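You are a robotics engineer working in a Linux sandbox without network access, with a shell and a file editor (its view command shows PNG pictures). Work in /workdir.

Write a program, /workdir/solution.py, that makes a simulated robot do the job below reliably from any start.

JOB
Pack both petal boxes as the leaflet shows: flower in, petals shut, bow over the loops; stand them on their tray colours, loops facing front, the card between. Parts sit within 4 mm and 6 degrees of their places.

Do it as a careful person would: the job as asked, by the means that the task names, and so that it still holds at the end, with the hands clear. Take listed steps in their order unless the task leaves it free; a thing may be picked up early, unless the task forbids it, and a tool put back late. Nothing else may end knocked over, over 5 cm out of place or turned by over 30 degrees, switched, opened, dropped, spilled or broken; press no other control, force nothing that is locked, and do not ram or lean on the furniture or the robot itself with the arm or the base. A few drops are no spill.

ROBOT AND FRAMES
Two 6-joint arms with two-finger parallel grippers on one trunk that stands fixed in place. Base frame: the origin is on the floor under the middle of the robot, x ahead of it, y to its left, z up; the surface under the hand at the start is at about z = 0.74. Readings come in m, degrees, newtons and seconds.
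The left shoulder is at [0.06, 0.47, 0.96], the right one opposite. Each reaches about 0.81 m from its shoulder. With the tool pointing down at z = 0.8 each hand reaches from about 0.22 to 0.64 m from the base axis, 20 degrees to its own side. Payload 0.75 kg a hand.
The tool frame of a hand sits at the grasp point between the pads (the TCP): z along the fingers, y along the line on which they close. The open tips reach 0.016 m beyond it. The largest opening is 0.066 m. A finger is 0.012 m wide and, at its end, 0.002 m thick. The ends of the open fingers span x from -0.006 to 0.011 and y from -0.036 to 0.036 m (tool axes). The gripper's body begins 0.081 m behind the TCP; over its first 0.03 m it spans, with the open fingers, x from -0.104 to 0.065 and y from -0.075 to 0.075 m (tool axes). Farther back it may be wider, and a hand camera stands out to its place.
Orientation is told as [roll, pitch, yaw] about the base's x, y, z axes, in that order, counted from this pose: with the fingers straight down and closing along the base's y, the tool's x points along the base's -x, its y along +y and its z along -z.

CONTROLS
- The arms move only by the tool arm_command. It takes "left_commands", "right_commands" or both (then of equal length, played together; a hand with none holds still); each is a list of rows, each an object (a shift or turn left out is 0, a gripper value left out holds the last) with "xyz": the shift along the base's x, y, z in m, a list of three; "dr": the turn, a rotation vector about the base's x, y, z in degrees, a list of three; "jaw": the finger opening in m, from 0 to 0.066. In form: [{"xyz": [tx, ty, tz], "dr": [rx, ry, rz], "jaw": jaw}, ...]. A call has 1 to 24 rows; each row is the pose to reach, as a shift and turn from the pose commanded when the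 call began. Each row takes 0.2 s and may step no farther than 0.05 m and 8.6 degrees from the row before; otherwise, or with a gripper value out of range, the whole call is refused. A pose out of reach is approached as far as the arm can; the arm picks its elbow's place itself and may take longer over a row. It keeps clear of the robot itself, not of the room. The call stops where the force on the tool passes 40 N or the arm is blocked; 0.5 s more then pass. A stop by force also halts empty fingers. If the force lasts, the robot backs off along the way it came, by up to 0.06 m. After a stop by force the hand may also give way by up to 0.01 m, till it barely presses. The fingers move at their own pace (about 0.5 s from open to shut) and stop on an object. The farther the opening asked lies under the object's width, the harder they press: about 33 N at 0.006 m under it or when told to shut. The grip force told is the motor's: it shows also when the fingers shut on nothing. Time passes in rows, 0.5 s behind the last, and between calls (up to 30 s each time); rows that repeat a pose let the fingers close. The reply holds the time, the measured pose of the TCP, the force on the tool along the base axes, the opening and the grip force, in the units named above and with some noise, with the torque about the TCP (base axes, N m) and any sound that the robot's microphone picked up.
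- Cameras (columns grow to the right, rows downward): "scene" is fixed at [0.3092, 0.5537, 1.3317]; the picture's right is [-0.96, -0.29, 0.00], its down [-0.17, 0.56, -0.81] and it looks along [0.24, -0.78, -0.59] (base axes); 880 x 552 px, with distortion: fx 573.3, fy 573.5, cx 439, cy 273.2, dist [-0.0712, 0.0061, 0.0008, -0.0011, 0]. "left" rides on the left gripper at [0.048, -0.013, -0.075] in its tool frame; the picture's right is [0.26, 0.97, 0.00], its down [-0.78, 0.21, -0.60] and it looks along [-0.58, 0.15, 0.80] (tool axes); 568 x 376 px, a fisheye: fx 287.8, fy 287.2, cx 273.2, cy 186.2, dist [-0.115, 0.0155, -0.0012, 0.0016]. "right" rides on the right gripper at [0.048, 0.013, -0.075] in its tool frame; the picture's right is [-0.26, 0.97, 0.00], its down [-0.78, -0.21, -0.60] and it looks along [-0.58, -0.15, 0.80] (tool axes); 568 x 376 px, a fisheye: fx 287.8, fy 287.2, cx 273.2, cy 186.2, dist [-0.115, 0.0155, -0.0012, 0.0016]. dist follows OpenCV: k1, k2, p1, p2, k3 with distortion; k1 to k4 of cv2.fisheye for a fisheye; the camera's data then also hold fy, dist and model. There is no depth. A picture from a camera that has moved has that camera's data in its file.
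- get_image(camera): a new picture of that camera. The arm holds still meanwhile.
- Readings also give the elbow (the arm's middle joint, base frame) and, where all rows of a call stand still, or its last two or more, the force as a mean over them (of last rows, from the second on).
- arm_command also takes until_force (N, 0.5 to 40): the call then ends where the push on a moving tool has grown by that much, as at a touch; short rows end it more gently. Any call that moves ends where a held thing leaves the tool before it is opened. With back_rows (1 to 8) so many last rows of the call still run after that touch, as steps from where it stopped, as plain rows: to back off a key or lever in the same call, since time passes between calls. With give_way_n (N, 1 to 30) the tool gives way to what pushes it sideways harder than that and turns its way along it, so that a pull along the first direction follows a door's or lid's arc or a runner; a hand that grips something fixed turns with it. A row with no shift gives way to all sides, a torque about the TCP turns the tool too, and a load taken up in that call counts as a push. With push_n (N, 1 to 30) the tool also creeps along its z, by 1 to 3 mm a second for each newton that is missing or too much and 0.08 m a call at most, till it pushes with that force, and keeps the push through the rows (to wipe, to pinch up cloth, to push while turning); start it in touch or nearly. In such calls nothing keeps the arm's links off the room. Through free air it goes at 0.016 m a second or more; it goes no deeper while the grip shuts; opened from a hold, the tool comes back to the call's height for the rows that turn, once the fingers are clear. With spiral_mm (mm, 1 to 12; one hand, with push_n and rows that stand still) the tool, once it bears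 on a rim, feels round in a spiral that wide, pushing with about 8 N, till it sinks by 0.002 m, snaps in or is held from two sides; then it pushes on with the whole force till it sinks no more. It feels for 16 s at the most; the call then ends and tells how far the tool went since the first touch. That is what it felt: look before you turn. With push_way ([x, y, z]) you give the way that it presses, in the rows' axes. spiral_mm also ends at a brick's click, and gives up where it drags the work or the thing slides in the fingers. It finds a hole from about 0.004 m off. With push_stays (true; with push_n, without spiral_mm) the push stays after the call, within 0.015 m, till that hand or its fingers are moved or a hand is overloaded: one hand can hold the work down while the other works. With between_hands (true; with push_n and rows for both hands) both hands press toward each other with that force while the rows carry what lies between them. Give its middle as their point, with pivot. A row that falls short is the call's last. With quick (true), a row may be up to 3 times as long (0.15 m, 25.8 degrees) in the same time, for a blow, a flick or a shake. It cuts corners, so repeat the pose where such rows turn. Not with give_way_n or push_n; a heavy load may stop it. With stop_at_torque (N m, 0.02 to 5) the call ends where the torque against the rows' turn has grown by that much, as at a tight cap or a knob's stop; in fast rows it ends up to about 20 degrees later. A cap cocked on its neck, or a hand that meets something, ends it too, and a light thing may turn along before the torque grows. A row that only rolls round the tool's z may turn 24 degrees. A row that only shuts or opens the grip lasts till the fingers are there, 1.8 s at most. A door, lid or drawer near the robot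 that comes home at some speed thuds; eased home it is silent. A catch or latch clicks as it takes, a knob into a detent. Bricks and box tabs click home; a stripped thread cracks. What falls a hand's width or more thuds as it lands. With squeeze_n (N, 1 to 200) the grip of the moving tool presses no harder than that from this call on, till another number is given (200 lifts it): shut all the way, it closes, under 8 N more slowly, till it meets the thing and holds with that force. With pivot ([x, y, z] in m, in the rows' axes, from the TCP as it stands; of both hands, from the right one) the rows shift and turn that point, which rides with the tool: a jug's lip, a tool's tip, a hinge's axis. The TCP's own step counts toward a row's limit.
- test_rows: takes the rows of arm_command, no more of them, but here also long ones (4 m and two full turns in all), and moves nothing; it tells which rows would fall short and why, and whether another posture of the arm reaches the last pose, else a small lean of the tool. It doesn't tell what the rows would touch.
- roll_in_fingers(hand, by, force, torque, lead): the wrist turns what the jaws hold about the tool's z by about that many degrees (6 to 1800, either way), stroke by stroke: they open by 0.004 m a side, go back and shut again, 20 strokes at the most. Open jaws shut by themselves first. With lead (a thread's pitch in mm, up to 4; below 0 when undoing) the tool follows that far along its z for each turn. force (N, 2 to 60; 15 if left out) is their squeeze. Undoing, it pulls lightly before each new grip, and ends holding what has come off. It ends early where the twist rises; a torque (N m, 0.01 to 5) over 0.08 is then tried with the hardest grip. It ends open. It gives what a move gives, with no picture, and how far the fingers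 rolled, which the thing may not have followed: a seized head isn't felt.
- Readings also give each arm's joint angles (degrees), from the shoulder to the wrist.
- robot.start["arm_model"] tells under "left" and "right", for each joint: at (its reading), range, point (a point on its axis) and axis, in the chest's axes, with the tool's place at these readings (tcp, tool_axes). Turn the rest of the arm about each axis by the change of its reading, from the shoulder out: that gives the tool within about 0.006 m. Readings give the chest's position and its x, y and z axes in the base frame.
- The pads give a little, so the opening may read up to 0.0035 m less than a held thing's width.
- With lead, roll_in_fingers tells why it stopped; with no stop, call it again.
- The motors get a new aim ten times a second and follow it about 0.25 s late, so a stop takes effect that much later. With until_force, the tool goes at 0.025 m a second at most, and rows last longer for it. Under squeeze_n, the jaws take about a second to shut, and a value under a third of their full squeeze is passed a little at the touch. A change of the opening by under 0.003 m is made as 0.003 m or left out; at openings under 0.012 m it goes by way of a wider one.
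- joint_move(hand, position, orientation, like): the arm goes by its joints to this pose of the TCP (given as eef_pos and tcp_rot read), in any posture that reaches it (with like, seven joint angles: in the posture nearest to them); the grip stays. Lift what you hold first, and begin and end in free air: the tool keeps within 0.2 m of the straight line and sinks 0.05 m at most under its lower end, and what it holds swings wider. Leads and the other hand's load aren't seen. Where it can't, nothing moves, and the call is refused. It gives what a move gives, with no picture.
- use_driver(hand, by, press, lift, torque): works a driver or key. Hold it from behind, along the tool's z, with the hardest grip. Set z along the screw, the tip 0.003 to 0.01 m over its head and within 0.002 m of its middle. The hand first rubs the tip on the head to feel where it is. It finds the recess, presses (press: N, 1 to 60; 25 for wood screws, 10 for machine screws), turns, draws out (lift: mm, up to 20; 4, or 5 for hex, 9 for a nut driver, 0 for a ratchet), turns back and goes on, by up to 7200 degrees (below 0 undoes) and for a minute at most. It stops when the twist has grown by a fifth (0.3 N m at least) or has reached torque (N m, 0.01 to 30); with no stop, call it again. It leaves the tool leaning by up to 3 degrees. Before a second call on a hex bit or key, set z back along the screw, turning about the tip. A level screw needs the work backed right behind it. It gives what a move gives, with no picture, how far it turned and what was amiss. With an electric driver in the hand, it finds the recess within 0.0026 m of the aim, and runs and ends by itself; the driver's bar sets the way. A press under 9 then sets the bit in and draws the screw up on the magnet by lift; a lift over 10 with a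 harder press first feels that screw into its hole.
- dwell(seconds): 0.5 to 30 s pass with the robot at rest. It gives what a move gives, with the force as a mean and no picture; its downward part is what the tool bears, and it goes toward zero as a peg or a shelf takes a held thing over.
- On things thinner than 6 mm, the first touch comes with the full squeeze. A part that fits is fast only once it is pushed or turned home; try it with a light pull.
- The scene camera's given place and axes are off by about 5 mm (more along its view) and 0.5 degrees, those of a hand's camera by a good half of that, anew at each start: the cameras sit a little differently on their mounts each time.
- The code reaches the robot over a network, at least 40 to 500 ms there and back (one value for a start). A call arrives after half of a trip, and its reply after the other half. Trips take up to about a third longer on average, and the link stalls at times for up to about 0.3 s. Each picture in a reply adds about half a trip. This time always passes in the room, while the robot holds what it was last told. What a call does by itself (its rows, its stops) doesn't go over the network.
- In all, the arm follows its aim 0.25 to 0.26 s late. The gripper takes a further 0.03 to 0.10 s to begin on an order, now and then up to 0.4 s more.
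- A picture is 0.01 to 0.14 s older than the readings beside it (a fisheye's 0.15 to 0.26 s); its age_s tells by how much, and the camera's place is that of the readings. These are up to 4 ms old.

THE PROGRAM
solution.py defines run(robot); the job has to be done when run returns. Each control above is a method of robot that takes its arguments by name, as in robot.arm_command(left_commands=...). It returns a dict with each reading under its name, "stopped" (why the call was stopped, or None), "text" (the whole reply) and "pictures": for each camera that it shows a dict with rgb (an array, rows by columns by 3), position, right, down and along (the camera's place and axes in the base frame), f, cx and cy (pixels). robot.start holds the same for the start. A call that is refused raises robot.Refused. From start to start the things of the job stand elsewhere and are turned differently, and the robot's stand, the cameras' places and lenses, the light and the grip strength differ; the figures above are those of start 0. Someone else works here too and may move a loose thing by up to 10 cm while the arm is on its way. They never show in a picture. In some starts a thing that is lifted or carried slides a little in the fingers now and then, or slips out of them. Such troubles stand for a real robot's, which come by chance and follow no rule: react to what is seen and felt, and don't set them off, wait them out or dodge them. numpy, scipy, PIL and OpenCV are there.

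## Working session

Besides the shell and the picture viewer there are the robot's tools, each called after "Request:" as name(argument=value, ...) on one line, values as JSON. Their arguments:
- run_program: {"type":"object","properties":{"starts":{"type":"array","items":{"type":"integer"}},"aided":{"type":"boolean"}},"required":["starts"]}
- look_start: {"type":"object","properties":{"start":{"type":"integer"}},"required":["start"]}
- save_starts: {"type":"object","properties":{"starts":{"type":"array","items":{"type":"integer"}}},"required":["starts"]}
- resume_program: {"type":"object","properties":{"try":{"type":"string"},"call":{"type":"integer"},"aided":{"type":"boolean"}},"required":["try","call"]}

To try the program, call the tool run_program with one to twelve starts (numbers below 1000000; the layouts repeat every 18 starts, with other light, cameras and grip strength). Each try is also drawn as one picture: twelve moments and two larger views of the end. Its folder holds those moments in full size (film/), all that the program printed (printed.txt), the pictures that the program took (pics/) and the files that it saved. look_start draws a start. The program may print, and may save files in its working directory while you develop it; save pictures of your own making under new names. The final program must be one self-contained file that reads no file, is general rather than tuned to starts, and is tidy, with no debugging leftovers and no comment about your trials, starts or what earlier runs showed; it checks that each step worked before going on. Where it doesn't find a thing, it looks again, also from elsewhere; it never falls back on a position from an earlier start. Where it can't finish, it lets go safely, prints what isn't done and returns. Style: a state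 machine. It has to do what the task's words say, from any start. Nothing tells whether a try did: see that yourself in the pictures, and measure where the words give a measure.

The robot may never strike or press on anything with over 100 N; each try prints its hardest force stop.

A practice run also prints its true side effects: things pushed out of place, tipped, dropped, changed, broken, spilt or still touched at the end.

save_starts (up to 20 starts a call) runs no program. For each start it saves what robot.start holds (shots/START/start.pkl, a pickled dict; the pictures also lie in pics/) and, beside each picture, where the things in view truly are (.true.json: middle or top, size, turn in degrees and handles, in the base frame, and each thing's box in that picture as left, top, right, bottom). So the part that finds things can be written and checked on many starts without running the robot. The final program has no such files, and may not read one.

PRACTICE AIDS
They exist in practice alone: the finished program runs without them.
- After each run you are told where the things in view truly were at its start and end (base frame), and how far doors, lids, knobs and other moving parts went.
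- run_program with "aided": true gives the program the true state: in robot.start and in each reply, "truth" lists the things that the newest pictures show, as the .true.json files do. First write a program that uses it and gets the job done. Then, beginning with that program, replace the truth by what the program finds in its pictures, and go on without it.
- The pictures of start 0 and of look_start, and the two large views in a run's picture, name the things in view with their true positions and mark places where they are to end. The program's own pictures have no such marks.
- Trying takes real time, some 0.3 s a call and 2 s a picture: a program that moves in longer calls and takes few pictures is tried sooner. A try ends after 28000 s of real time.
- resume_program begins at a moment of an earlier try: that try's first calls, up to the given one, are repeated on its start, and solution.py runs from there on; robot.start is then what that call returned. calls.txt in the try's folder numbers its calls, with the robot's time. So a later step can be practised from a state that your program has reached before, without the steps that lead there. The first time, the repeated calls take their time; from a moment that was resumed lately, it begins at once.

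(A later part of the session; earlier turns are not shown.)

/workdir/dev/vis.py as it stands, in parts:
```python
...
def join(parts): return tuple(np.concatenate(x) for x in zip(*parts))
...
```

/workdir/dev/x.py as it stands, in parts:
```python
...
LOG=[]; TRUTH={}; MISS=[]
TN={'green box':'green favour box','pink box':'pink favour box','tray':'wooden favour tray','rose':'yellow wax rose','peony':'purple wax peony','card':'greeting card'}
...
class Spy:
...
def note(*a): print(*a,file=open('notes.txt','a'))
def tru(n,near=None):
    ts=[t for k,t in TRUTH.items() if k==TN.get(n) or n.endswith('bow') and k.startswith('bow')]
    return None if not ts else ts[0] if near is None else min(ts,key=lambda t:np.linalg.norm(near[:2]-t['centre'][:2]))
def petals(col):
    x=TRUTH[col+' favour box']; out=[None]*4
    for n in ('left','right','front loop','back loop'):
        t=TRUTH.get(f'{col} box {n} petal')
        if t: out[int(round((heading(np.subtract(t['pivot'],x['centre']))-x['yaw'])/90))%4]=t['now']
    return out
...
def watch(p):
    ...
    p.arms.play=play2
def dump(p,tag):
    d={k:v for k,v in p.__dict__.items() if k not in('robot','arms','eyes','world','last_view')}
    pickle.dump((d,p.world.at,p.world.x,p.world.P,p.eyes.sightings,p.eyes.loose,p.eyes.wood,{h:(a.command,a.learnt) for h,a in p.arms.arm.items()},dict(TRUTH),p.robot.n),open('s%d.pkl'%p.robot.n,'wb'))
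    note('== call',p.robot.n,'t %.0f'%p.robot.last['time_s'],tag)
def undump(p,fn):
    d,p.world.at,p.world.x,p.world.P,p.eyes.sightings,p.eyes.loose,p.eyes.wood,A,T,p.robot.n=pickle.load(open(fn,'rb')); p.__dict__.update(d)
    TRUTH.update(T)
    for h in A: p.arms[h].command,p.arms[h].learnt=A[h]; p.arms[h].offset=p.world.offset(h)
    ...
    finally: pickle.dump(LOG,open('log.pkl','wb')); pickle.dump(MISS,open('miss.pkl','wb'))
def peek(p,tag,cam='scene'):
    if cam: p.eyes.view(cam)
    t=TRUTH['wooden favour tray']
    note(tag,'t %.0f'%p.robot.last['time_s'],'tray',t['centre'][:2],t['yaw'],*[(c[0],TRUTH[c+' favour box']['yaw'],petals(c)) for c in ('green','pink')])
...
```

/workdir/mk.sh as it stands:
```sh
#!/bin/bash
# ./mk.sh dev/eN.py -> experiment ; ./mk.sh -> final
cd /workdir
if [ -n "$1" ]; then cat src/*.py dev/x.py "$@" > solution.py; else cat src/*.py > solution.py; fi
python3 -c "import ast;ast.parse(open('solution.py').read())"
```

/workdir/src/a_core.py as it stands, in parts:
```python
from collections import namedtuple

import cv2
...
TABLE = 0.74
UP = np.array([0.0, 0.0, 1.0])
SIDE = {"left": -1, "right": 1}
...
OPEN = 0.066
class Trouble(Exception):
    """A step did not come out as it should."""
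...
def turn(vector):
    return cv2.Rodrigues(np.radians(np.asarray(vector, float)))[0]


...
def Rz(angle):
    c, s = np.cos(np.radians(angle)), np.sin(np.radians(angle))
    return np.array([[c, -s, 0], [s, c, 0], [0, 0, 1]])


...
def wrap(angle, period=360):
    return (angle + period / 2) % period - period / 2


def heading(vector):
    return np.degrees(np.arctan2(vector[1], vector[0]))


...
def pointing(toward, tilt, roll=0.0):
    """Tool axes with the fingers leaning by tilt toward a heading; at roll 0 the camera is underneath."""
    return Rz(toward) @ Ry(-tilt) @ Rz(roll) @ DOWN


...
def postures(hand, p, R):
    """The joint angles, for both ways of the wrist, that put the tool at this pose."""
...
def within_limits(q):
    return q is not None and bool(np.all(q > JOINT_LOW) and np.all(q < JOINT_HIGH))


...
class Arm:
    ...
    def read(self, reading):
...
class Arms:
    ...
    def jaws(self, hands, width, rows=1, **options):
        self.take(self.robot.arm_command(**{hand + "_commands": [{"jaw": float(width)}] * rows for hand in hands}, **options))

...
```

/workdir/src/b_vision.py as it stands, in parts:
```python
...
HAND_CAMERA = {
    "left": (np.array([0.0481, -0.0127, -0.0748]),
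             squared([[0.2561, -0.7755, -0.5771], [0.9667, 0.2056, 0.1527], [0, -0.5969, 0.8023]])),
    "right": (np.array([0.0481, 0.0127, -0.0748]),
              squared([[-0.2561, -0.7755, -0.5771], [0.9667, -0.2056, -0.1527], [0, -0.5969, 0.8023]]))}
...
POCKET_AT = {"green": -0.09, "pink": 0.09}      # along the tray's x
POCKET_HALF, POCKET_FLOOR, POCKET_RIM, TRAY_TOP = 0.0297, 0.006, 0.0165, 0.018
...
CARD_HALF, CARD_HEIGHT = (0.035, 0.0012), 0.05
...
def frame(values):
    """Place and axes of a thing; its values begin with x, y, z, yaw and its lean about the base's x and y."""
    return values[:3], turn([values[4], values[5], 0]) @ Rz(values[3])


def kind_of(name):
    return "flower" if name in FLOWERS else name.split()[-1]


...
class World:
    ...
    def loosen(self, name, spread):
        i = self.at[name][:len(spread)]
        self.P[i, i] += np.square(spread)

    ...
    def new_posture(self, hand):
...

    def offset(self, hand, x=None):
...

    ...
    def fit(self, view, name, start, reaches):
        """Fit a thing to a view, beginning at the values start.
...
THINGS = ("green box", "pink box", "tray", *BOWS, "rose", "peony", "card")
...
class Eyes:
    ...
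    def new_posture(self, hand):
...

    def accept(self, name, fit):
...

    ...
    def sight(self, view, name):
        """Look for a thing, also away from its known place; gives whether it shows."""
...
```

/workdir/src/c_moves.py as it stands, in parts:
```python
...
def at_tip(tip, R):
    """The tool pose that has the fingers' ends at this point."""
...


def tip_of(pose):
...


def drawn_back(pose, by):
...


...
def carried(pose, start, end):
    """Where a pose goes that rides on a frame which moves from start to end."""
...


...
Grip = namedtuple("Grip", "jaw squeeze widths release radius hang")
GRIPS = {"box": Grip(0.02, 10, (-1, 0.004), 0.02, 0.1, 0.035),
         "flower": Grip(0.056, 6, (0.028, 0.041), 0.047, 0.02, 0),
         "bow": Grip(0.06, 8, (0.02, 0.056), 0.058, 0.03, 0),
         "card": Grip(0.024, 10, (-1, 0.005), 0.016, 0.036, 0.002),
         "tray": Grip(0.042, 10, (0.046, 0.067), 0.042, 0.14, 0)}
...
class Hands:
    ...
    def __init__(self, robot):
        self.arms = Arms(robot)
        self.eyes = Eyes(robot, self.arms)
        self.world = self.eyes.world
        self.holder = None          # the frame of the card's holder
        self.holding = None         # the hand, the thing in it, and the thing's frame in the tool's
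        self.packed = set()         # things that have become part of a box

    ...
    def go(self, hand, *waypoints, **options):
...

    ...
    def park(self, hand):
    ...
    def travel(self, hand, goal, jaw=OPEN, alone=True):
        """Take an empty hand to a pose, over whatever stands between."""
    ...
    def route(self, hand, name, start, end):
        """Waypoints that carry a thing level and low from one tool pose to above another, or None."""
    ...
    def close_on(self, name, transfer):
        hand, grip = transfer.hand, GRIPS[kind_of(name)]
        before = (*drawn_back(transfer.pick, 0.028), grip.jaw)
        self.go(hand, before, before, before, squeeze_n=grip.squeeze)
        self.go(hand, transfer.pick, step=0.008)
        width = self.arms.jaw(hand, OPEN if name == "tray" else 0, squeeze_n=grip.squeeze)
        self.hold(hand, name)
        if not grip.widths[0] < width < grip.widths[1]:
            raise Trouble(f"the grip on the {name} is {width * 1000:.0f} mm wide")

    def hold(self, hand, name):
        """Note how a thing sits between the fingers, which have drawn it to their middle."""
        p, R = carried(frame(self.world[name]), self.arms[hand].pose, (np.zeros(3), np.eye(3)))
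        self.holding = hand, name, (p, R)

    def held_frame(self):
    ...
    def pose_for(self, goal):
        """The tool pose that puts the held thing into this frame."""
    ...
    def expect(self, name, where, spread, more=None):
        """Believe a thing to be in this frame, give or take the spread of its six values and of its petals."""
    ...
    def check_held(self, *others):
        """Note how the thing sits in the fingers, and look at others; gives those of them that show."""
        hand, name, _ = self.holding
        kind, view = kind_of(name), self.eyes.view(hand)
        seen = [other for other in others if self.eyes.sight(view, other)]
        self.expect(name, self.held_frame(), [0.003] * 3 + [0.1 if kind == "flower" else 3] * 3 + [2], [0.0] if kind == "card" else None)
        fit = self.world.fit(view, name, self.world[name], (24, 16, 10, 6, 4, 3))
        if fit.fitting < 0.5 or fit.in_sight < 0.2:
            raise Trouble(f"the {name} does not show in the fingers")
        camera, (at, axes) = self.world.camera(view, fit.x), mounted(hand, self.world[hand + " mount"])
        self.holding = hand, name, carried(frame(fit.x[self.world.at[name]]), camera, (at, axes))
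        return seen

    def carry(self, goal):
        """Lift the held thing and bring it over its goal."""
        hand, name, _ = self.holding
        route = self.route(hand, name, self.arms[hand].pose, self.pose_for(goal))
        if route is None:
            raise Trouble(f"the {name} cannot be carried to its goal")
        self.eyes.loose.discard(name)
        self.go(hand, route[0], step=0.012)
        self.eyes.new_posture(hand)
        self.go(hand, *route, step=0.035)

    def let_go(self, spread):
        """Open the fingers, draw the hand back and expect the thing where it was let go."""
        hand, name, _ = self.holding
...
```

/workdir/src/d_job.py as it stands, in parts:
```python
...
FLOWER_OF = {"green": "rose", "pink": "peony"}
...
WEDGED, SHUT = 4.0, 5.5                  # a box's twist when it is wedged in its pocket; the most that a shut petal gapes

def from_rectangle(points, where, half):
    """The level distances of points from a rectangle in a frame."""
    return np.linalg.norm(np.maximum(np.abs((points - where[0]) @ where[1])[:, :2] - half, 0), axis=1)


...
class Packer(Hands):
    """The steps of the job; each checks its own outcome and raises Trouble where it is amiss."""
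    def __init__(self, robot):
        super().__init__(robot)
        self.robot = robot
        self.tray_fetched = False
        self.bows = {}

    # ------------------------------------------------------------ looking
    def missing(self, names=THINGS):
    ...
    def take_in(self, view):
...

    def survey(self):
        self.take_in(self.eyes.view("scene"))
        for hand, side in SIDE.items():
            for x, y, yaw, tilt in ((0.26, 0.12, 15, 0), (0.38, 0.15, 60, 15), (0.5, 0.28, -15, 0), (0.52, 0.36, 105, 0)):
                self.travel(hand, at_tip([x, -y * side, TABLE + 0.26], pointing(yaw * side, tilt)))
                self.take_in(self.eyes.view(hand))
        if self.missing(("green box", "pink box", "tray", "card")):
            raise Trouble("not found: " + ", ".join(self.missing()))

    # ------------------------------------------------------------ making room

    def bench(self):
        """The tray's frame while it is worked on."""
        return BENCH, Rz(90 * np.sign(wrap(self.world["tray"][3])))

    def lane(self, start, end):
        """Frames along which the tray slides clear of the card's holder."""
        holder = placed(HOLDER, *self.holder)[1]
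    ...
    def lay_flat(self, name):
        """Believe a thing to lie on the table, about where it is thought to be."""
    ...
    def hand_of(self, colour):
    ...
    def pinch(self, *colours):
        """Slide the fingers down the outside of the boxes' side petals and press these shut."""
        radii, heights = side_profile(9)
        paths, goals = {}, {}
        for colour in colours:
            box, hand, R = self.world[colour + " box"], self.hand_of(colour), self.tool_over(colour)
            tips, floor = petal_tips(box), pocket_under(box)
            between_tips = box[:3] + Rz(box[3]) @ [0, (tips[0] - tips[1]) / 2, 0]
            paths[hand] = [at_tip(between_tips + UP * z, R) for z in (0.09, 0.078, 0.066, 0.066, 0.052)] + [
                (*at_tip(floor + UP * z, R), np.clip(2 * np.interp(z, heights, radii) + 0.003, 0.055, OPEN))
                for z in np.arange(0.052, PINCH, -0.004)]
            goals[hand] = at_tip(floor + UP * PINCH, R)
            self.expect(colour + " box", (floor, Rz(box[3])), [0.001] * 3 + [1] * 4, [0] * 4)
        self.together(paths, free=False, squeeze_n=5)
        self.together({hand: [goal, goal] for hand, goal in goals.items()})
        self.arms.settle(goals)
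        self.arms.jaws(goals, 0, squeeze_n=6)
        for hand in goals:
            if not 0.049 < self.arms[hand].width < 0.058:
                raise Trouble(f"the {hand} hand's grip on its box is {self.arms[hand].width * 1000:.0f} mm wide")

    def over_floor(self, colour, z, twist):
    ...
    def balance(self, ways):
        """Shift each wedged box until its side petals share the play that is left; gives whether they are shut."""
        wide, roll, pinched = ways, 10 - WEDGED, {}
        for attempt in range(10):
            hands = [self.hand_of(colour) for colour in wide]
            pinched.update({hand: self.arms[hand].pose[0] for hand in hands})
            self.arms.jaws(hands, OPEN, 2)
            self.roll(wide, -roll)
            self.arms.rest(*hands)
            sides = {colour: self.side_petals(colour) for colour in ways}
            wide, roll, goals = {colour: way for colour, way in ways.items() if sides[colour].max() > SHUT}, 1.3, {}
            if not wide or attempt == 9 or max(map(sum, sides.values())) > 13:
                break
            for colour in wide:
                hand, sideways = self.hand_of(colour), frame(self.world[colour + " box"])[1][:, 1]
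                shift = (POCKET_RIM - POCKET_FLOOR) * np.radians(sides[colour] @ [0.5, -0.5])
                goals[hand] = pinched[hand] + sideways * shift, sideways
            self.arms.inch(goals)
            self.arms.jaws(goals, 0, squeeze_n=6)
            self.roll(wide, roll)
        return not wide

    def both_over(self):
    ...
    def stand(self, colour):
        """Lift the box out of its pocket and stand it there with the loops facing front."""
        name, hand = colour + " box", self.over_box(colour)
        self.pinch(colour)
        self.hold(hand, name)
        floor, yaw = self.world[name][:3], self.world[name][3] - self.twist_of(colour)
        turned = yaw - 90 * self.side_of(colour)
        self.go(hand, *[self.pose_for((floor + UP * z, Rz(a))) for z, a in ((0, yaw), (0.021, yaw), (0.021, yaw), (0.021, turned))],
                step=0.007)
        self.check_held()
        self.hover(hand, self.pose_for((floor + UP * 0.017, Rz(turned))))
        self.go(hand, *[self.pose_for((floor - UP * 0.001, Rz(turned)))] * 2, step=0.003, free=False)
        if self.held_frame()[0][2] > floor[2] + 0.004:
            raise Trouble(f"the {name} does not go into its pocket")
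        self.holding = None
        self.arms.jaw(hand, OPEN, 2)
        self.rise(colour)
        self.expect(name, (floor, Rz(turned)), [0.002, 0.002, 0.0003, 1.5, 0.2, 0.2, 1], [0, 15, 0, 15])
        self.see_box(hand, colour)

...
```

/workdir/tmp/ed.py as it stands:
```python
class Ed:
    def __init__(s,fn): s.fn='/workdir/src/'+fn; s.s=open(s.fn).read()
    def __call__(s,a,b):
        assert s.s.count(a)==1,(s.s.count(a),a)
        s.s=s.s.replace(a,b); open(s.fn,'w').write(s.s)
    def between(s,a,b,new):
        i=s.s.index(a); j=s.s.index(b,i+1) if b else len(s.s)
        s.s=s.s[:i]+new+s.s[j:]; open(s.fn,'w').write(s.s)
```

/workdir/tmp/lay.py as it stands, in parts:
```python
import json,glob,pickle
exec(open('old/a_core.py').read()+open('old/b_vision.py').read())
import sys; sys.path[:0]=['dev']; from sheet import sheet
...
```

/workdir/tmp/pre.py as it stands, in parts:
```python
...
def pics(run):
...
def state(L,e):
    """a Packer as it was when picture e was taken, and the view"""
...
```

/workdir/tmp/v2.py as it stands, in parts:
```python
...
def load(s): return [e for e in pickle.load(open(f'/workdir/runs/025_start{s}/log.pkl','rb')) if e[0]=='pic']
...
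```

View /workdir/tmp/s.png

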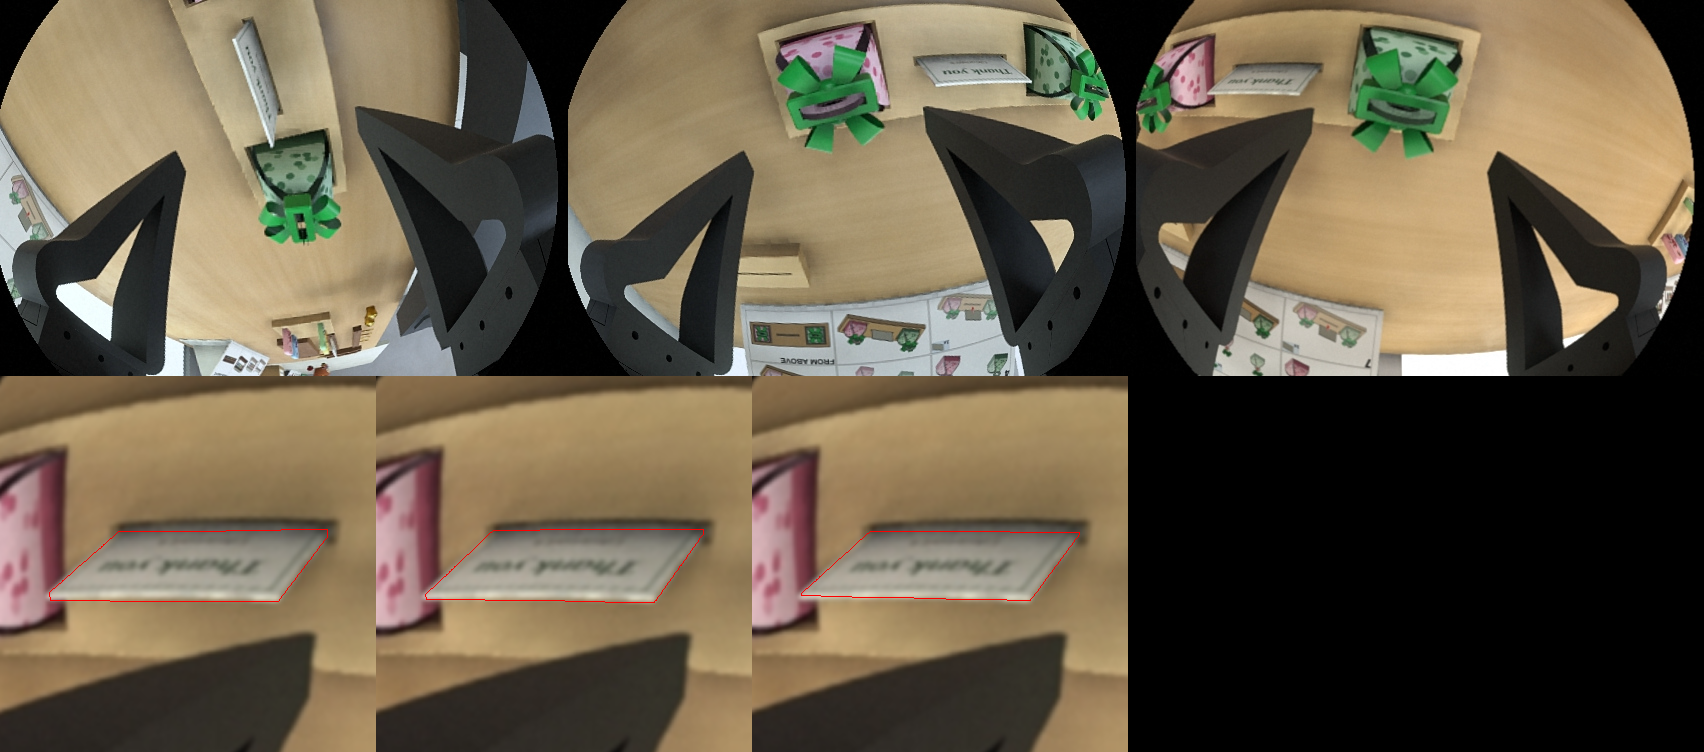

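```bash
cd /workdir && python3 - <<'E'
exec(open('/workdir/tmp/ed.py').read())
e=Ed('d_job.py')
e.between('        self.let_go([0.002, 0.002, 0.002, 2, 3, 3])\n        self.expect("card"',None,'''        self.let_go([0.002, 0.002, 0.002, 2, 3, 3])
        self.card_top(hand)

    def over_slot(self, hand, aside, z):
        """The pose with the fingers astride the card, so far along the tray's y and so high over the card's foot."""
        p, R = frame(self.world["tray"])
        return at_tip(p + R @ [0, aside, POCKET_FLOOR + z], pointing(-90 * SIDE[hand] + wrap(heading(R[:, 0]) - 90, 180), 0))

    def card_top(self, hand):
        """Look along the card from above; gives where its top edge is in the tray's frame."""
        p, R = self.over_slot(hand, 0, 0.09)
        self.travel(hand, (p - R[:, 1] * HAND_CAMERA[hand][0][1], R))
        view = self.eyes.view(hand)
        self.world.loosen("tray", [0.001, 0.001, 0, 0.5])
        self.eyes.sight(view, "tray")
        tray = frame(self.world["tray"])
        fits = []
        for lean in (-8, -4, 0, 4, 8):
            axes = tray[1] @ turn([lean, 0, 0])
            self.expect("card", (tray[0] + UP * POCKET_RIM - axes[:, 2] * (POCKET_RIM - POCKET_FLOOR), axes),
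                        [0.0015, 0.0015, 0.0005, 1, 2, 2], [TRAY_TOP - POCKET_FLOOR])
            fits.append(self.world.fit(view, "card", self.world["card"], (8, 5, 3, 3)))
        best = max(fits, key=lambda fit: fit.fitting * fit.in_sight)
        if best.fitting < 0.5:
            raise Trouble("the card does not stand in its slot")
        self.eyes.accept("card", best)
        (p, R), tray = frame(self.world["card"]), frame(self.world["tray"])
        return (p + R[:, 2] * CARD_HEIGHT - tray[0]) @ tray[1]

    def right_card(self, hand, side, past=0.0014):
        """Ease the card's top over from the side to which it leans, until it rests on the slot's other wall."""
        jaw = GRIPS["card"].jaw
        self.arms.jaw(hand, jaw)
        self.go(hand, self.over_slot(hand, 0, 0.06), self.over_slot(hand, 0, 0.043), step=0.008)
        self.go(hand, *[self.over_slot(hand, -side * (jaw / 2 + past), 0.043)] * 2, step=0.0015)
        self.go(hand, self.over_slot(hand, -side * 0.004, 0.043), self.over_slot(hand, -side * 0.004, 0.07),
                (*self.over_slot(hand, 0, 0.09), OPEN), step=0.008)
''')
e('wide, roll, goals = {colour: way for colour, way in ways.items() if sides[colour].max() > SHUT}, 1.3, {}','wide, roll, goals = {colour: way for colour, way in ways.items() if sides[colour].max() > SHUT}, 0.8, {}')
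E
cat > dev/e41.py <<'E'
def main(p):
    undump(p,'/workdir/runs/040_start9/s464.pkl')
    for h,past in (('right',.0014),('left',.003),('left',.0045),('right',.0014),('right',None)):
        top=p.card_top(h); t=TRUTH['greeting card']; note('TOP',top*1e3,'true',t['centre'],t['tilt'],TRUTH['wooden favour tray']['centre']); peek(p,'',None)
        if past: p.right_card(h,np.sign(top[1]),past)
    dump(p,'end')
E
./mk.sh dev/e41.py
```

```text
(no output)
```

Request:
resume_program(try="040_start9", call=464, aided=true)

```text
start 9: the program ran to its end; ended at 889 s after 29 calls; force stops 0; side effects: none; picture: runs/041_start9/film.png
truly, at the start (base frame, m): wooden favour tray middle [0.51, -0.004, 0.749], turned -80.0 degrees; green favour box middle [0.374, -0.015, 0.74], turned 61.0 degrees; yellow wax rose middle [0.258, 0.172, 0.755], turned -19.0 degrees; ribbon bow middle [0.438, 0.282, 0.746], turned 169.0 degrees; pink favour box middle [0.398, -0.227, 0.74], turned 99.0 degrees; purple wax peony middle [0.394, -0.398, 0.75], turned -135.0 degrees; ribbon bow middle [0.259, -0.261, 0.746], turned 107.0 degrees; greeting card middle [0.519, -0.218, 0.773], turned -95.0 degrees; pink box front loop petal middle [0.407, -0.283, 0.757], turned to 72.1 degrees (shut 0.0, open 70.0); pink box left petal middle [0.348, -0.235, 0.752], turned to 72.2 degrees (shut 0.0, open 70.0); pink box right petal middle [0.448, -0.219, 0.752], turned to 72.2 degrees (shut 0.0, open 70.0); pink box back loop petal middle [0.389, -0.171, 0.757], turned to 72.1 degrees (shut 0.0, open 70.0); card holder middle [0.519, -0.218, 0.75], turned -95.0 degrees; green box left petal middle [0.33, 0.009, 0.752], turned to 72.2 degrees (shut 0.0, open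 70.0); green box back loop petal middle [0.401, 0.035, 0.757], turned to 72.1 degrees (shut 0.0, open 70.0); green box front loop petal middle [0.346, -0.065, 0.757], turned to 72.1 degrees (shut 0.0, open 70.0)
truly, at the end (base frame, m): wooden favour tray middle [0.325, -0.001, 0.749], turned -89.0 degrees; green favour box middle [0.324, 0.089, 0.746], turned 4.0 degrees; yellow wax rose middle [0.325, 0.087, 0.762], turned -103.0 degrees; ribbon bow middle [0.325, 0.089, 0.81], turned 4.0 degrees; pink favour box middle [0.326, -0.091, 0.746], turned 177.0 degrees; purple wax peony middle [0.327, -0.09, 0.757], turned -49.0 degrees; ribbon bow middle [0.328, -0.091, 0.81], turned 177.0 degrees; greeting card middle [0.327, -0.001, 0.771], turned -89.0 degrees; pink box right petal middle [0.328, -0.064, 0.772], turned to 6.1 degrees (shut 0.0, open 70.0); green box right petal middle [0.326, 0.062, 0.772], turned to 6.2 degrees (shut 0.0, open 70.0); pink box back loop petal middle [0.305, -0.09, 0.779], turned to -0.0 degrees (shut 0.0, open 70.0); green box front loop petal middle [0.303, 0.087, 0.779], turned to -0.0 degrees (shut 0.0, open 70.0); pink box front loop petal middle [0.348, -0.092, 0.779], turned to -0.0 degrees (shut 0.0, open 70.0); green box back loop petal middle [0.346, 0.091, 0.779], turned to -0.0 degrees (shut 0.0, open 70.0); pink box left petal middle [0.325, -0.118, 0.772], turned to 5.8 degrees (shut 0.0, open 70.0); green box left petal middle [0.322, 0.116, 0.772], turned to 5.7 degrees (shut 0.0, open 70.0)
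truly, parts that move: pink box front loop petal turns from 0 (shut) to 70 (open) degrees: 72.1 at the start, -0 to 72.1 on the way, -0 at the end; pink box left petal turns from 0 (shut) to 70 (open) degrees: 72.2 at the start, -0 to 72.2 on the way, 5.8 at the end; pink box right petal turns from 0 (shut) to 70 (open) degrees: 72.2 at the start, -0 to 72.2 on the way, 6.1 at the end; pink box back loop petal turns from 0 (shut) to 70 (open) degrees: 72.1 at the start, -0 to 72.1 on the way, -0 at the end; green box left petal turns from 0 (shut) to 70 (open) degrees: 72.2 at the start, -0 to 72.2 on the way, 5.7 at the end; green box back loop petal turns from 0 (shut) to 70 (open) degrees: 72.1 at the start, -0 to 72.1 on the way, -0 at the end; green box front loop petal turns from 0 (shut) to 70 (open) degrees: 72.1 at the start, -0 to 72.1 on the way, -0 at the end; green box right petal turns from 0 (shut) to 70 (open) degrees: 6 at the start, -0 to 6.2 on the way, 6.2 at the end
```

```bash
cd /workdir && cut -c1-200 runs/041_start9/notes.txt; python3 - <<'E'
exec(open('/workdir/tmp/pre.py').read())
L,P=pics('41')
ims=[cv2.resize(e[3]['rgb'][0:220,170:400,::-1],None,fx=1.5,fy=1.5,interpolation=cv2.INTER_CUBIC) for e in P]
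cv2.imwrite('tmp/s.png',np.hstack(ims))
E
```

```text
  c467 r tray: fit 41 sight 42 sur 0 [329.6   3.3 740.  -88.4  -0.   -0. ] true [325  -1 749] yaw -89.0 tilt 0.0 
  c467 r card: fit 86 sight 98 sur 1 [328.6   2.7 746.2 -88.6  -0.6   8.3   0. ] true [329  -1 771] yaw -89.0 tilt 9.0 
  c467 r card: fit 82 sight 100 sur 1 [329.8   2.8 746.1 -88.8  -1.    5.1   0. ] true [329  -1 771] yaw -89.0 tilt 9.0 
  c467 r card: fit 27 sight 84 sur 0 [330.2   2.9 746.  -88.5  -0.2  -0.2   0. ] true [329  -1 771] yaw -89.0 tilt 9.0 
  c467 r card: fit 34 sight 80 sur 0 [331.1   2.9 746.  -88.6   0.   -3.5   0. ] true [329  -1 771] yaw -89.0 tilt 9.0 
  c467 r card: fit 19 sight 97 sur 0 [331.6   3.  746.1 -88.6   0.2  -8.    0. ] true [329  -1 771] yaw -89.0 tilt 9.0 
TOP [-0.07  5.67 55.65] true [0.329, -0.001, 0.771] 9 [0.325, -0.001, 0.749]
 t 825 tray [0.325, -0.001] -89.0 ('g', 5.0, [-0.0, 4.6, -0.0, 5.2]) ('p', 177.0, [-0.0, 4.7, -0.0, 5.1])
  c474 l tray: fit 66 sight 83 sur 0 [330.3   2.8 740.  -88.9   0.   -0. ] true [325  -1 749] yaw -89.0 tilt 0.0 
  c474 l card: fit 48 sight 80 sur 1 [328.4   3.4 746.1 -88.6  -0.3   7.8   0. ] true [325  -1 771] yaw -89.0 tilt 0.0 
  c474 l card: fit 97 sight 99 sur 5 [329.1   3.4 746.  -88.9  -0.4  -0.2   0. ] true [325  -1 771] yaw -89.0 tilt 0.0 
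  c474 l card: fit 99 sight 100 sur 1 [329.9   3.4 746.  -88.9  -0.2  -0.8   0. ] true [325  -1 771] yaw -89.0 tilt 0.0 
  c474 l card: fit 97 sight 100 sur 3 [330.7   3.4 746.  -88.9  -0.2  -1.4   0. ] true [325  -1 771] yaw -89.0 tilt 0.0 
  c474 l card: fit 47 sight 100 sur 1 [331.4   3.5 746.1 -88.8  -0.   -8.    0. ] true [325  -1 771] yaw -89.0 tilt 0.0 
TOP [-0.47 -0.98 55.97] true [0.325, -0.001, 0.771] 0 [0.325, -0.001, 0.749]
 t 844 tray [0.325, -0.001] -89.0 ('g', 5.0, [-0.0, 4.9, -0.0, 5.4]) ('p', 177.0, [-0.0, 5.0, -0.0, 5.4])
  c480 l tray: fit 47 sight 38 sur 0 [330.8   2.8 740.  -88.5  -0.   -0. ] true [325  -1 749] yaw -89.0 tilt 0.0 
  c480 l card: fit 74 sight 100 sur 1 [328.9   2.4 746.2 -88.8  -0.    9.3   0. ] true [329  -1 771] yaw -89.0 tilt 9.0 
  c480 l card: fit 63 sight 100 sur 1 [329.7   2.3 746.  -88.9   0.7   4.1   0. ] true [329  -1 771] yaw -89.0 tilt 9.0 
  c480 l card: fit 53 sight 100 sur 1 [330.4   2.1 746.  -88.8   1.2   0.2   0. ] true [329  -1 771] yaw -89.0 tilt 9.0 
  c480 l card: fit 37 sight 78 sur 1 [331.3   2.3 746.  -88.5   0.3  -3.3   0. ] true [329  -1 771] yaw -89.0 tilt 9.0 
  c480 l card: fit 27 sight 100 sur 1 [332.    2.1 746.1 -88.5   0.5  -7.9   0. ] true [329  -1 771] yaw -89.0 tilt 9.0 
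TOP [ 0.87  6.81 55.53] true [0.329, -0.001, 0.771] 9 [0.325, -0.001, 0.749]
 t 856 tray [0.325, -0.001] -89.0 ('g', 5.0, [-0.0, 5.1, -0.0, 5.6]) ('p', 177.0, [-0.0, 5.2, -0.0, 5.5])
  c487 r tray: fit 49 sight 76 sur 0 [330.3   3.2 740.  -88.5   0.   -0. ] true [325  -1 749] yaw -89.0 tilt 0.0 
  c487 r card: fit 12 sight 78 sur 0 [328.7   2.9 746.1 -88.6  -0.1   8.    0. ] true [323  -1 771] yaw -89.0 tilt 7.0 
  c487 r card: fit 36 sight 100 sur 2 [328.7   2.8 746.  -88.7  -0.    2.3   0. ] true [323  -1 771] yaw -89.0 tilt 7.0 
  c487 r card: fit 53 sight 100 sur 0 [329.8   2.9 746.  -88.7  -0.   -0.2   0. ] true [323  -1 771] yaw -89.0 tilt 7.0 
  c487 r card: fit 100 sight 100 sur 3 [330.4   2.7 746.1 -89.1  -0.1  -6.9   0. ] true [323  -1 771] yaw -89.0 tilt 7.0 
  c487 r card: fit 93 sight 100 sur 1 [331.2   2.8 746.2 -89.   -0.1  -7.8   0. ] true [323  -1 771] yaw -89.0 tilt 7.0 
TOP [ 0.07 -5.85 55.72] true [0.323, -0.001, 0.771] 7 [0.325, -0.001, 0.749]
 t 877 tray [0.325, -0.001] -89.0 ('g', 4.0, [-0.0, 5.4, -0.0, 6.0]) ('p', 177.0, [-0.0, 5.5, -0.0, 5.9])
  c493 r tray: fit 47 sight 72 sur 1 [328.4   4.5 740.  -88.8  -0.   -0. ] true [325  -1 749] yaw -89.0 tilt 0.0 
  c493 r card: fit 50 sight 78 sur 0 [328.9   3.5 746.1 -88.7  -0.2   7.9   0. ] true [327  -1 771] yaw -89.0 tilt 2.0 
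  c493 r card: fit 96 sight 85 sur 2 [329.7   3.4 746.1 -88.5   0.5   2.    0. ] true [327  -1 771] yaw -89.0 tilt 2.0 
  c493 r card: fit 87 sight 90 sur 1 [331.2   3.2 746.  -88.3  -0.1  -0.6   0. ] true [327  -1 771] yaw -89.0 tilt 2.0 
  c493 r card: fit 77 sight 90 sur 2 [331.9   3.1 746.  -88.3  -0.5  -1.6   0. ] true [327  -1 771] yaw -89.0 tilt 2.0 
  c493 r card: fit 48 sight 86 sur 2 [332.8   2.3 746.1 -88.6   0.5  -7.2   0. ] true [327  -1 771] yaw -89.0 tilt 2.0 
TOP [ 0.09  1.27 56.02] true [0.327, -0.001, 0.771] 2 [0.325, -0.001, 0.749]
 t 888 tray [0.325, -0.001] -89.0 ('g', 4.0, [-0.0, 5.7, -0.0, 6.2]) ('p', 177.0, [-0.0, 5.8, -0.0, 6.1])
== call 493 t 888 end
```

View /workdir/tmp/s.png

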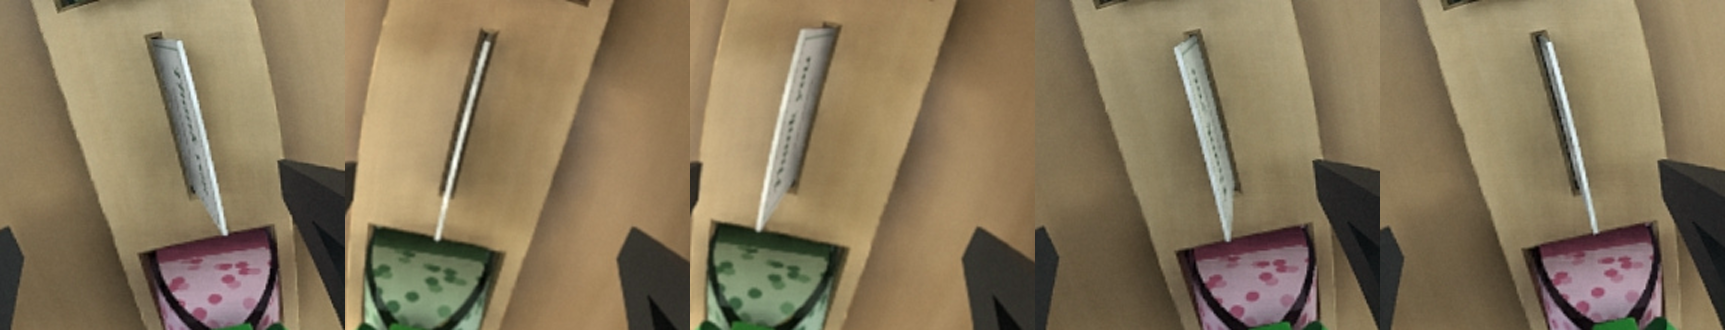

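```bash
cd /workdir
python3 - <<'E'
exec(open('/workdir/tmp/pre.py').read())
for run in ('026_start11','026_start9','028_start9','030_start9','037_start9'):
  L=pickle.load(open('runs/'+run+'/log.pkl','rb')); out=[]
  for i,e in enumerate(L):
    if e[0]=='move':
        for h in SIDE:
            rows=e[3].get(h+'_commands',[])
            if len(rows)==1 and rows[0].get('jaw')==0 and 'xyz' not in rows[0]:
                nx=[x for x in L[i+1:i+6] if x[0]=='move'][:2]
                out.append('%d sq%s %.1f(%s)'%(e[4],e[3].get('squeeze_n','-'),e[1][h+'_gripper_width']*1e3,','.join('%.1f'%(x[1][h+'_gripper_width']*1e3) for x in nx)))
  print(run,out)
print(L[-1][1].keys() if L[-1][0]=='move' else '')
E
ls -l --time-style=full-iso runs | tail -18 | cut -c30-
```

```text
026_start11 ['25 sq10 1.4(1.1,1.1)', '38 sq8 40.3(40.3,40.3)', '51 sq10 2.2(1.4,1.1)', '64 sq10 0.8(0.3,0.3)']
026_start9 ['26 sq10 1.2(1.0,1.0)', '39 sq10 1.3(0.8,0.8)']
028_start9 ['68 sq10 2.3(1.4,1.4)', '81 sq6 35.8(35.8,35.8)', '94 sq6 34.3(34.3,34.2)', '107 sq6 36.1(36.1,36.1)', '127 sq10 2.5(1.4,1.4)', '140 sq6 34.8(34.8,34.8)']
030_start9 ['157 sq- 0.0(0.0,0.0)', '169 sq6 54.2(54.2,66.0)', '178 sq6 54.8(54.8,65.8)', '188 sq6 54.0(54.0,66.0)', '198 sq6 54.2(54.2,66.0)', '212 sq6 53.8(53.8,65.8)', '222 sq8 40.3(40.3,40.3)']
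037_start9 ['226 sq8 40.3(40.3,40.3)', '244 sq8 40.3(40.3,40.3)', '264 sq6 53.8(53.8,53.8)', '282 sq6 53.6(53.6,53.6)', '300 sq6 54.1(54.4,66.0)', '300 sq6 53.8(54.0,66.0)', '314 sq6 54.0(54.2,66.0)', '314 sq6 53.9(54.2,66.0)', '325 sq10 0.4(0.4,0.4)']

 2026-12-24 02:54:21.590788296 +0000 026_start11
 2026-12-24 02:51:47.086783519 +0000 026_start15
 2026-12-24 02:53:22.818786479 +0000 026_start9
 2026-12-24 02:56:45.286792739 +0000 027_start9
 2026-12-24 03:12:15.854821511 +0000 028_start9
 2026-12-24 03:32:12.422858507 +0000 029_start9
 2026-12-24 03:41:07.186875042 +0000 030_start9
 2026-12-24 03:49:17.042890188 +0000 031_start9
 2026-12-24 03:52:45.286896626 +0000 032_start9
 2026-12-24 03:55:13.254901201 +0000 033_start9
 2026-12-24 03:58:53.102907999 +0000 034_start9
 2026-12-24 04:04:52.354919106 +0000 035_start9
 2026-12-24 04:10:24.118929364 +0000 036_start9
 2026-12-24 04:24:45.670956002 +0000 037_start9
 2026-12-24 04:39:14.846982876 +0000 038_start9
 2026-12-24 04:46:46.874996852 +0000 039_start9
 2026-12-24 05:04:39.283030010 +0000 040_start9
 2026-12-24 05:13:57.443047268 +0000 041_start9
```

```bash
cd /workdir && python3 - <<'E'
exec(open('/workdir/tmp/ed.py').read())
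e=Ed('a_core.py')
e('from collections import namedtuple\n','from collections import Counter, namedtuple\nfrom enum import Enum\n')
e=Ed('c_moves.py')
e('''Grip(0.02, 10, (-1, 0.004), 0.02, 0.1, 0.035)''','''Grip(0.02, 10, (0.0001, 0.004), 0.02, 0.1, 0.035)''')
e('''Grip(0.024, 10, (-1, 0.005), 0.016, 0.036, 0.002)''','''Grip(0.024, 10, (0.0001, 0.005), 0.016, 0.036, 0.002)''')
e('''        self.packed = set() ''','''        self.taken_from = None      # that thing's frame when it was taken
        self.packed = set() ''')
e('''        self.hold(hand, name)
        if not grip.widths[0] < width < grip.widths[1]:
            raise Trouble(f"the grip on the {name} is {width * 1000:.0f} mm wide")
''','''        if not grip.widths[0] < width < grip.widths[1]:
            self.arms.jaw(hand, grip.jaw)
            raise Trouble(f"the grip on the {name} is {width * 1000:.0f} mm wide")
        self.hold(hand, name)
''')
e('''        """Note how a thing sits between the fingers, which have drawn it to their middle."""
        p, R = carried(frame(self.world[name]), self.arms[hand].pose, (np.zeros(3), np.eye(3)))
        self.holding = hand, name, (p, R)
''','''        """Note how a thing sits between the fingers."""
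        self.taken_from = frame(self.world[name])
        self.holding = hand, name, carried(self.taken_from, self.arms[hand].pose, (np.zeros(3), np.eye(3)))

    def still_held(self):
        hand, name, _ = self.holding
        return self.arms[hand].width > GRIPS[kind_of(name)].widths[0]

    def feel_held(self):
        if not self.still_held():
            raise Trouble(f"the {self.holding[1]} has slipped out of the fingers")
''')
e('''        kind, view = kind_of(name), self.eyes.view(hand)
''','''        self.feel_held()
        kind, view = kind_of(name), self.eyes.view(hand)
''')
e('''        self.go(hand, route[0], step=0.012)
        self.eyes.new_posture(hand)
        self.go(hand, *route, step=0.035)
''','''        self.go(hand, route[0], step=0.012)
        self.feel_held()
        self.eyes.new_posture(hand)
        self.go(hand, *route, step=0.035)
        self.feel_held()
''')
e=Ed('d_job.py')
e('''        self.bows = {}
''','''        self.bows = {}              # the bow that sits on each box
        self.surveys = 0
''')
e.between('    def survey(self):','    # ------------------------------------------------------------ making room','''    def survey(self):
        """Look over the table, each time from other places; after the first time only until nothing is missing."""
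        self.take_in(self.eyes.view("scene"))
        lower, aside = 0.03 * (self.surveys % 3), 20 * (self.surveys % 2)
        for hand, side in SIDE.items():
            for x, y, yaw, tilt in ((0.26, 0.12, 15, 0), (0.38, 0.15, 60, 15), (0.5, 0.28, -15, 0), (0.52, 0.36, 105, 0)):
                if self.missing() or not self.surveys:
                    self.travel(hand, at_tip([x, -y * side, TABLE + 0.26 - lower], pointing((yaw - aside) * side, tilt)))
                    self.take_in(self.eyes.view(hand))
        self.surveys += 1
        if self.missing(THINGS if self.tray_fetched else ("green box", "pink box", "tray", "card")):
            raise Trouble("not found: " + ", ".join(self.missing()))

''')
e('''            wide, roll, goals = {colour: way for colour, way in ways.items() if sides[colour].max() > SHUT}, 0.8, {}
            if not wide or attempt == 9 or max(map(sum, sides.values())) > 13:
                break
''','''            shut = max(map(max, sides.values())) < SHUT
            if shut or attempt == 9 or max(map(sum, sides.values())) > 13:
                return shut
            wide, roll, goals = {colour: way for colour, way in ways.items() if sides[colour].max() > SHUT - 0.35}, 1.3, {}
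''')
e('''            self.roll(wide, roll)
        return not wide
''','''            self.roll(wide, roll)
''')
e.between('        self.let_go([0.002, 0.002, 0.002, 2, 3, 3])\n        self.card_top',None,'''        self.let_go([0.002, 0.002, 0.002, 2, 3, 3])
        self.holder_emptied = True

    def astride(self, hand, slot, aside, z):
        """The pose with the fingers on either side of a slot, so far along its y and so high over the card's foot."""
        p, R = slot
        return at_tip(np.r_[(p + R[:, 1] * aside)[:2], TABLE + POCKET_FLOOR + z],
                      pointing(-90 * SIDE[hand] + wrap(heading(R[:, 0]) - 90, 180), 0))

    def card_lean(self, hand):
        """Look along the card from above; gives by how much it leans toward its y."""
        tray = frame(self.world["tray"])
        p, R = self.astride(hand, tray, 0, 0.09)
        self.travel(hand, (p - R[:, 1] * HAND_CAMERA[hand][0][1], R))
        view, fits = self.eyes.view(hand), []
        for lean in (-8, -4, 0, 4, 8):
            axes = tray[1] @ turn([lean, 0, 0])
            self.expect("card", (tray[0] + UP * POCKET_RIM - axes[:, 2] * (POCKET_RIM - POCKET_FLOOR), axes),
                        [0.002, 0.002, 0.0005, 1.5, 3, 3], [TRAY_TOP - POCKET_FLOOR])
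            fits.append(self.world.fit(view, "card", self.world["card"], (12, 8, 5, 3, 3)))
        best = max(fits, key=lambda fit: fit.fitting * fit.in_sight)
        if best.fitting < 0.55 or best.in_sight < 0.5:
            raise Trouble("the card does not stand in its slot")
        self.eyes.accept("card", best)
        return np.degrees(np.arcsin(frame(self.world["card"])[1][:, 2] @ tray[1][:, 1]))

    def upright(self):
        """Ease the card's top over from where it leans, until it stands; gives whether it had to be touched."""
        hand, jaw = self.hand_of("pink"), GRIPS["card"].jaw
        for touches in range(5):
            lean = self.card_lean(hand)
            if abs(lean) < 4.2:
                return touches > 0
            (p, R), side = frame(self.world["card"]), np.sign(lean)
            slot = p + R[:, 2] * (POCKET_RIM - POCKET_FLOOR) - R[:, 1] * side * SLOT_PLAY, Rz(heading(R[:, 0]))
            self.go(hand, *[(*self.astride(hand, slot, 0, z), jaw) for z in (0.075, 0.06, 0.06, 0.043)], step=0.008)
            self.go(hand, *[self.astride(hand, slot, -side * (jaw / 2 + 0.0014), 0.043)] * 2, step=0.0025)
            self.go(hand, *[self.astride(hand, slot, -side * 0.004, z) for z in (0.043, 0.07)],
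                    (*self.astride(hand, slot, 0, 0.09), OPEN), step=0.008)
        raise Trouble("the card does not stay upright")

    # ------------------------------------------------------------ after a trouble

    def put_back(self):
        """Set a thing that is still held down where it was taken; one that has slipped out is to be sought."""
        hand, name, _ = self.holding
        if self.still_held() and name != "tray":
            self.carry(self.taken_from)
            self.go(hand, self.pose_for(self.taken_from), step=0.005, free=False)
        lost = not self.still_held()
        self.let_go([0.005, 0.005, 0.001, 4, 2, 2, 6])
        if lost or self.taken_from[0][2] < TABLE + 0.002 or name == "card":
            self.lay_flat(name)
            self.eyes.sightings[name] = 0

    def let_all_go(self):
        """Empty both hands and take them out of the way."""
        if self.holding:
            self.put_back()
        for hand in SIDE:
            pose = self.arms[hand].pose
            if tip_of(pose)[2] < TABLE + 0.11:
                self.go(hand, drawn_back(pose, TABLE + 0.11 - tip_of(pose)[2]), step=0.012, free=False)
            self.arms.jaw(hand, OPEN, squeeze_n=200)
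        for hand in SIDE:
            self.park(hand)
''')
e('''        self.holder_emptied = True
''','')
e('''

def from_rectangle''','''SLOT_PLAY = 0.0008                       # how far the card can be from its slot's middle


def from_rectangle''')
e('''            if not 0.049 < self.arms[hand].width < 0.058:
''','''            if not 0.049 < self.arms[hand].width < 0.058:
                self.arms.jaws(goals, OPEN, 2)
''')
E
cat > src/e_run.py <<'E'


# ---------------------------------------------------------------- the state machine

class State(Enum):
    WAKE = "cameras calibrated"
    SURVEY = "parts found"
    CLEAR = "room made for the tray"
    FETCH_TRAY = "tray within reach of both hands"
    SET_OUT = "{} box set out"
    FLOWER = "flower in the {} box"
    SINK = "{} box's petals raised"
    SHUT = "petals shut"
    BOW = "bow over the {} box's loops"
    STAND = "{} box on its colour, loops facing front"
    RESHUT = "petals shut after the turn"
    CARD = "card between the boxes"
    UPRIGHT = "card upright"
    TIGHTEN = "petals shut at the end"
    CHECK = "last check"
    RECOVER = "hands emptied after a trouble"
    FINISH = "hands clear"
    END = ""


Task = namedtuple("Task", "state colour", defaults=[None])
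PLAN = [Task(State.WAKE), Task(State.SURVEY), Task(State.CLEAR), Task(State.FETCH_TRAY),
        *[Task(state, colour) for colour in POCKET_AT for state in (State.SET_OUT, State.FLOWER, State.SINK)],
        Task(State.SHUT),
        *[Task(state, colour) for state in (State.BOW, State.STAND) for colour in POCKET_AT],
        Task(State.RESHUT), Task(State.CARD), Task(State.UPRIGHT), Task(State.TIGHTEN), Task(State.CHECK)]
TRIES = 5       # how often one task may fail before the job is given up


class Job:
    """Goes from task to task of the plan; a trouble leads by way of RECOVER back to the first that is not done."""

    def __init__(self, robot):
        self.packer = packer = Packer(robot)
        self.amiss = (Trouble, robot.Refused)
        self.task, self.done, self.failures = PLAN[0], set(), Counter()
        self.actions = {
            State.WAKE: packer.wake, State.SURVEY: packer.survey, State.CLEAR: packer.clear,
            State.FETCH_TRAY: packer.fetch_tray, State.SET_OUT: packer.set_out, State.FLOWER: packer.flower,
            State.SINK: packer.sink, State.SHUT: packer.shut, State.BOW: packer.bow, State.STAND: packer.stand,
            State.RESHUT: packer.shut, State.CARD: packer.card, State.UPRIGHT: packer.upright,
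            State.TIGHTEN: packer.shut, State.CHECK: self.check, State.RECOVER: self.recover,
            State.FINISH: packer.let_all_go}

    def check(self):
        """Touching the card eases the petals, so they are then tightened and checked once more."""
        if self.packer.upright():
            self.done.discard(Task(State.TIGHTEN))
            raise Trouble("the card had leant over")

    def recover(self):
        self.done -= {Task(State.SURVEY), Task(State.CLEAR)}
        self.packer.let_all_go()

    def left_to_do(self):
        return [task for task in PLAN if task not in self.done]

    def step(self):
        task = self.task
        try:
            self.actions[task.state](*filter(None, [task.colour]))
        except self.amiss as trouble:
            print(f"{task.state.name}: {trouble}")
            self.failures[task] += 1
            if self.failures[task] < TRIES:
                self.task = task if task.state is State.FINISH else Task(State.RECOVER)
            else:
                self.task = Task(State.END if task.state is State.FINISH else State.FINISH)
        else:
            self.done.add(task)
            self.task = Task(State.END) if task.state is State.FINISH else (self.left_to_do() or [Task(State.FINISH)])[0]


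def run(robot):
    job = Job(robot)
    while job.task.state is not State.END:
        job.step()
    undone = [task.state.value.format(task.colour) for task in job.left_to_do()]
    print("Not done: " + "; ".join(undone) if undone else "Both boxes are packed and on the tray, the card between them.")
E
python3 - <<'E'
s=open('/workdir/dev/x.py').read()
a=s.index('def dump(p,tag):'); b=s.index('def peek(')
s=s[:a]+'''JOB=[None]
def dump(p,tag):
    d={k:v for k,v in p.__dict__.items() if k not in('robot','arms','eyes','world','last_view')}
    j=JOB[0]; enc=lambda t:(t.state.name,t.colour)
    pickle.dump((d,p.world.at,p.world.x,p.world.P,p.eyes.sightings,p.eyes.loose,p.eyes.wood,{h:(a.command,a.learnt) for h,a in p.arms.arm.items()},dict(TRUTH),p.robot.n,(enc(j.task),[enc(t) for t in j.done])),open('s%d.pkl'%p.robot.n,'wb'))
    note('== call',p.robot.n,'t %.0f'%p.robot.last['time_s'],'real %.0f'%(time.time()-T0),tag)
def undump(p,fn):
    D=pickle.load(open(fn,'rb'))
    d,p.world.at,p.world.x,p.world.P,p.eyes.sightings,p.eyes.loose,p.eyes.wood,A,T,p.robot.n=D[:10]; p.__dict__.update(d)
    TRUTH.update(T)
    for h in A: p.arms[h].command,p.arms[h].learnt=A[h]; p.arms[h].offset=p.world.offset(h)
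    if len(D)>10: dec=lambda t:Task(State[t[0]],t[1]); JOB[0].task=dec(D[10][0]); JOB[0].done=set(map(dec,D[10][1]))
T0=time.time(); _print=print
def print(*a,**k):
    _print(*a,**k)
    if 'file' not in k: note('!!',*a)
def verdict():
    try:
        t=TRUTH['wooden favour tray']; R=Rz(t['yaw']); rel=lambda x,o:np.round((np.subtract(x['centre'],o)@R)[:2]*1e3).astype(int).tolist()
        out=['tray %s %d'%(t['centre'][:2],t['yaw'])]
        for c,f in FLOWER_OF.items():
            b=TRUTH[c+' favour box']; fl=TRUTH[TN[f]]; bw=tru('bow',np.array(b['centre']))
            out.append('%s %s z%d yaw %d tilt %d %s fl %s z%d t%d bow %s z%d y%d t%d'%(c[0],rel(b,t['centre']+R@[POCKET_AT[c],0,0]),b['centre'][2]*1e3-740,wrap(b['yaw']-t['yaw']-90,180),b['tilt'],petals(c),rel(fl,b['centre']),round((fl['centre'][2]-b['centre'][2])*1e3),fl['tilt'],rel(bw,b['centre']),round((bw['centre'][2]-b['centre'][2])*1e3),wrap(bw['yaw']-b['yaw'],180),bw['tilt']))
        k=TRUTH['greeting card']; out.append('card %s z%d y%d t%d'%(rel(k,t['centre']),round(k['centre'][2]*1e3-740),wrap(k['yaw']-t['yaw'],180),k['tilt']))
        return ' | '.join(out)
    except Exception as e: return repr(e)
def drive(p,until=None,most=6):
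    j=JOB[0]
    while j.task.state is not State.END and j.task!=until and sum(j.failures.values())<most:
        t=j.task; j.step(); dump(p,'%s %s -> %s'%(t.state.name,t.colour or '',j.task.state.name))
    p.eyes.view('scene'); note('END',verdict())
def run(robot):
    JOB[0]=Job(Spy(robot)); p=JOB[0].packer; watch(p)
    try: main(p)
    except Exception: note(traceback.format_exc()); _print(traceback.format_exc()[-400:])
    finally: pickle.dump(LOG,open('log.pkl','wb')); pickle.dump(MISS,open('miss.pkl','wb'))
'''+s[b:]
open('/workdir/dev/x.py','w').write(s)
E
cat > dev/all.py <<'E'
def main(p): drive(p)
E
./mk.sh dev/all.py; python3 -m pyflakes src/*.py 2>/dev/null | head -3; python3 - <<'E'
exec(open('/workdir/tmp/pre.py').read())
for k in range(3):
  for hand,side in SIDE.items():
    print([bool(within_limits((postures(hand,*at_tip([x,-y*side,TABLE+.26-.03*(k%3)],pointing((yaw-a)*side,tilt))) or [None])[0])) for a in (0,20) for x,y,yaw,tilt in ((0.26, 0.12, 15, 0), (0.38, 0.15, 60, 15), (0.5, 0.28, -15, 0), (0.52, 0.36, 105, 0))])
E
```

```text
[True, True, True, True, True, True, True, True]
[True, True, True, True, True, True, True, True]
[True, True, True, True, True, True, True, True]
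[True, True, True, True, True, True, True, True]
[True, True, True, True, True, True, True, True]
[True, True, True, True, True, True, True, True]
```

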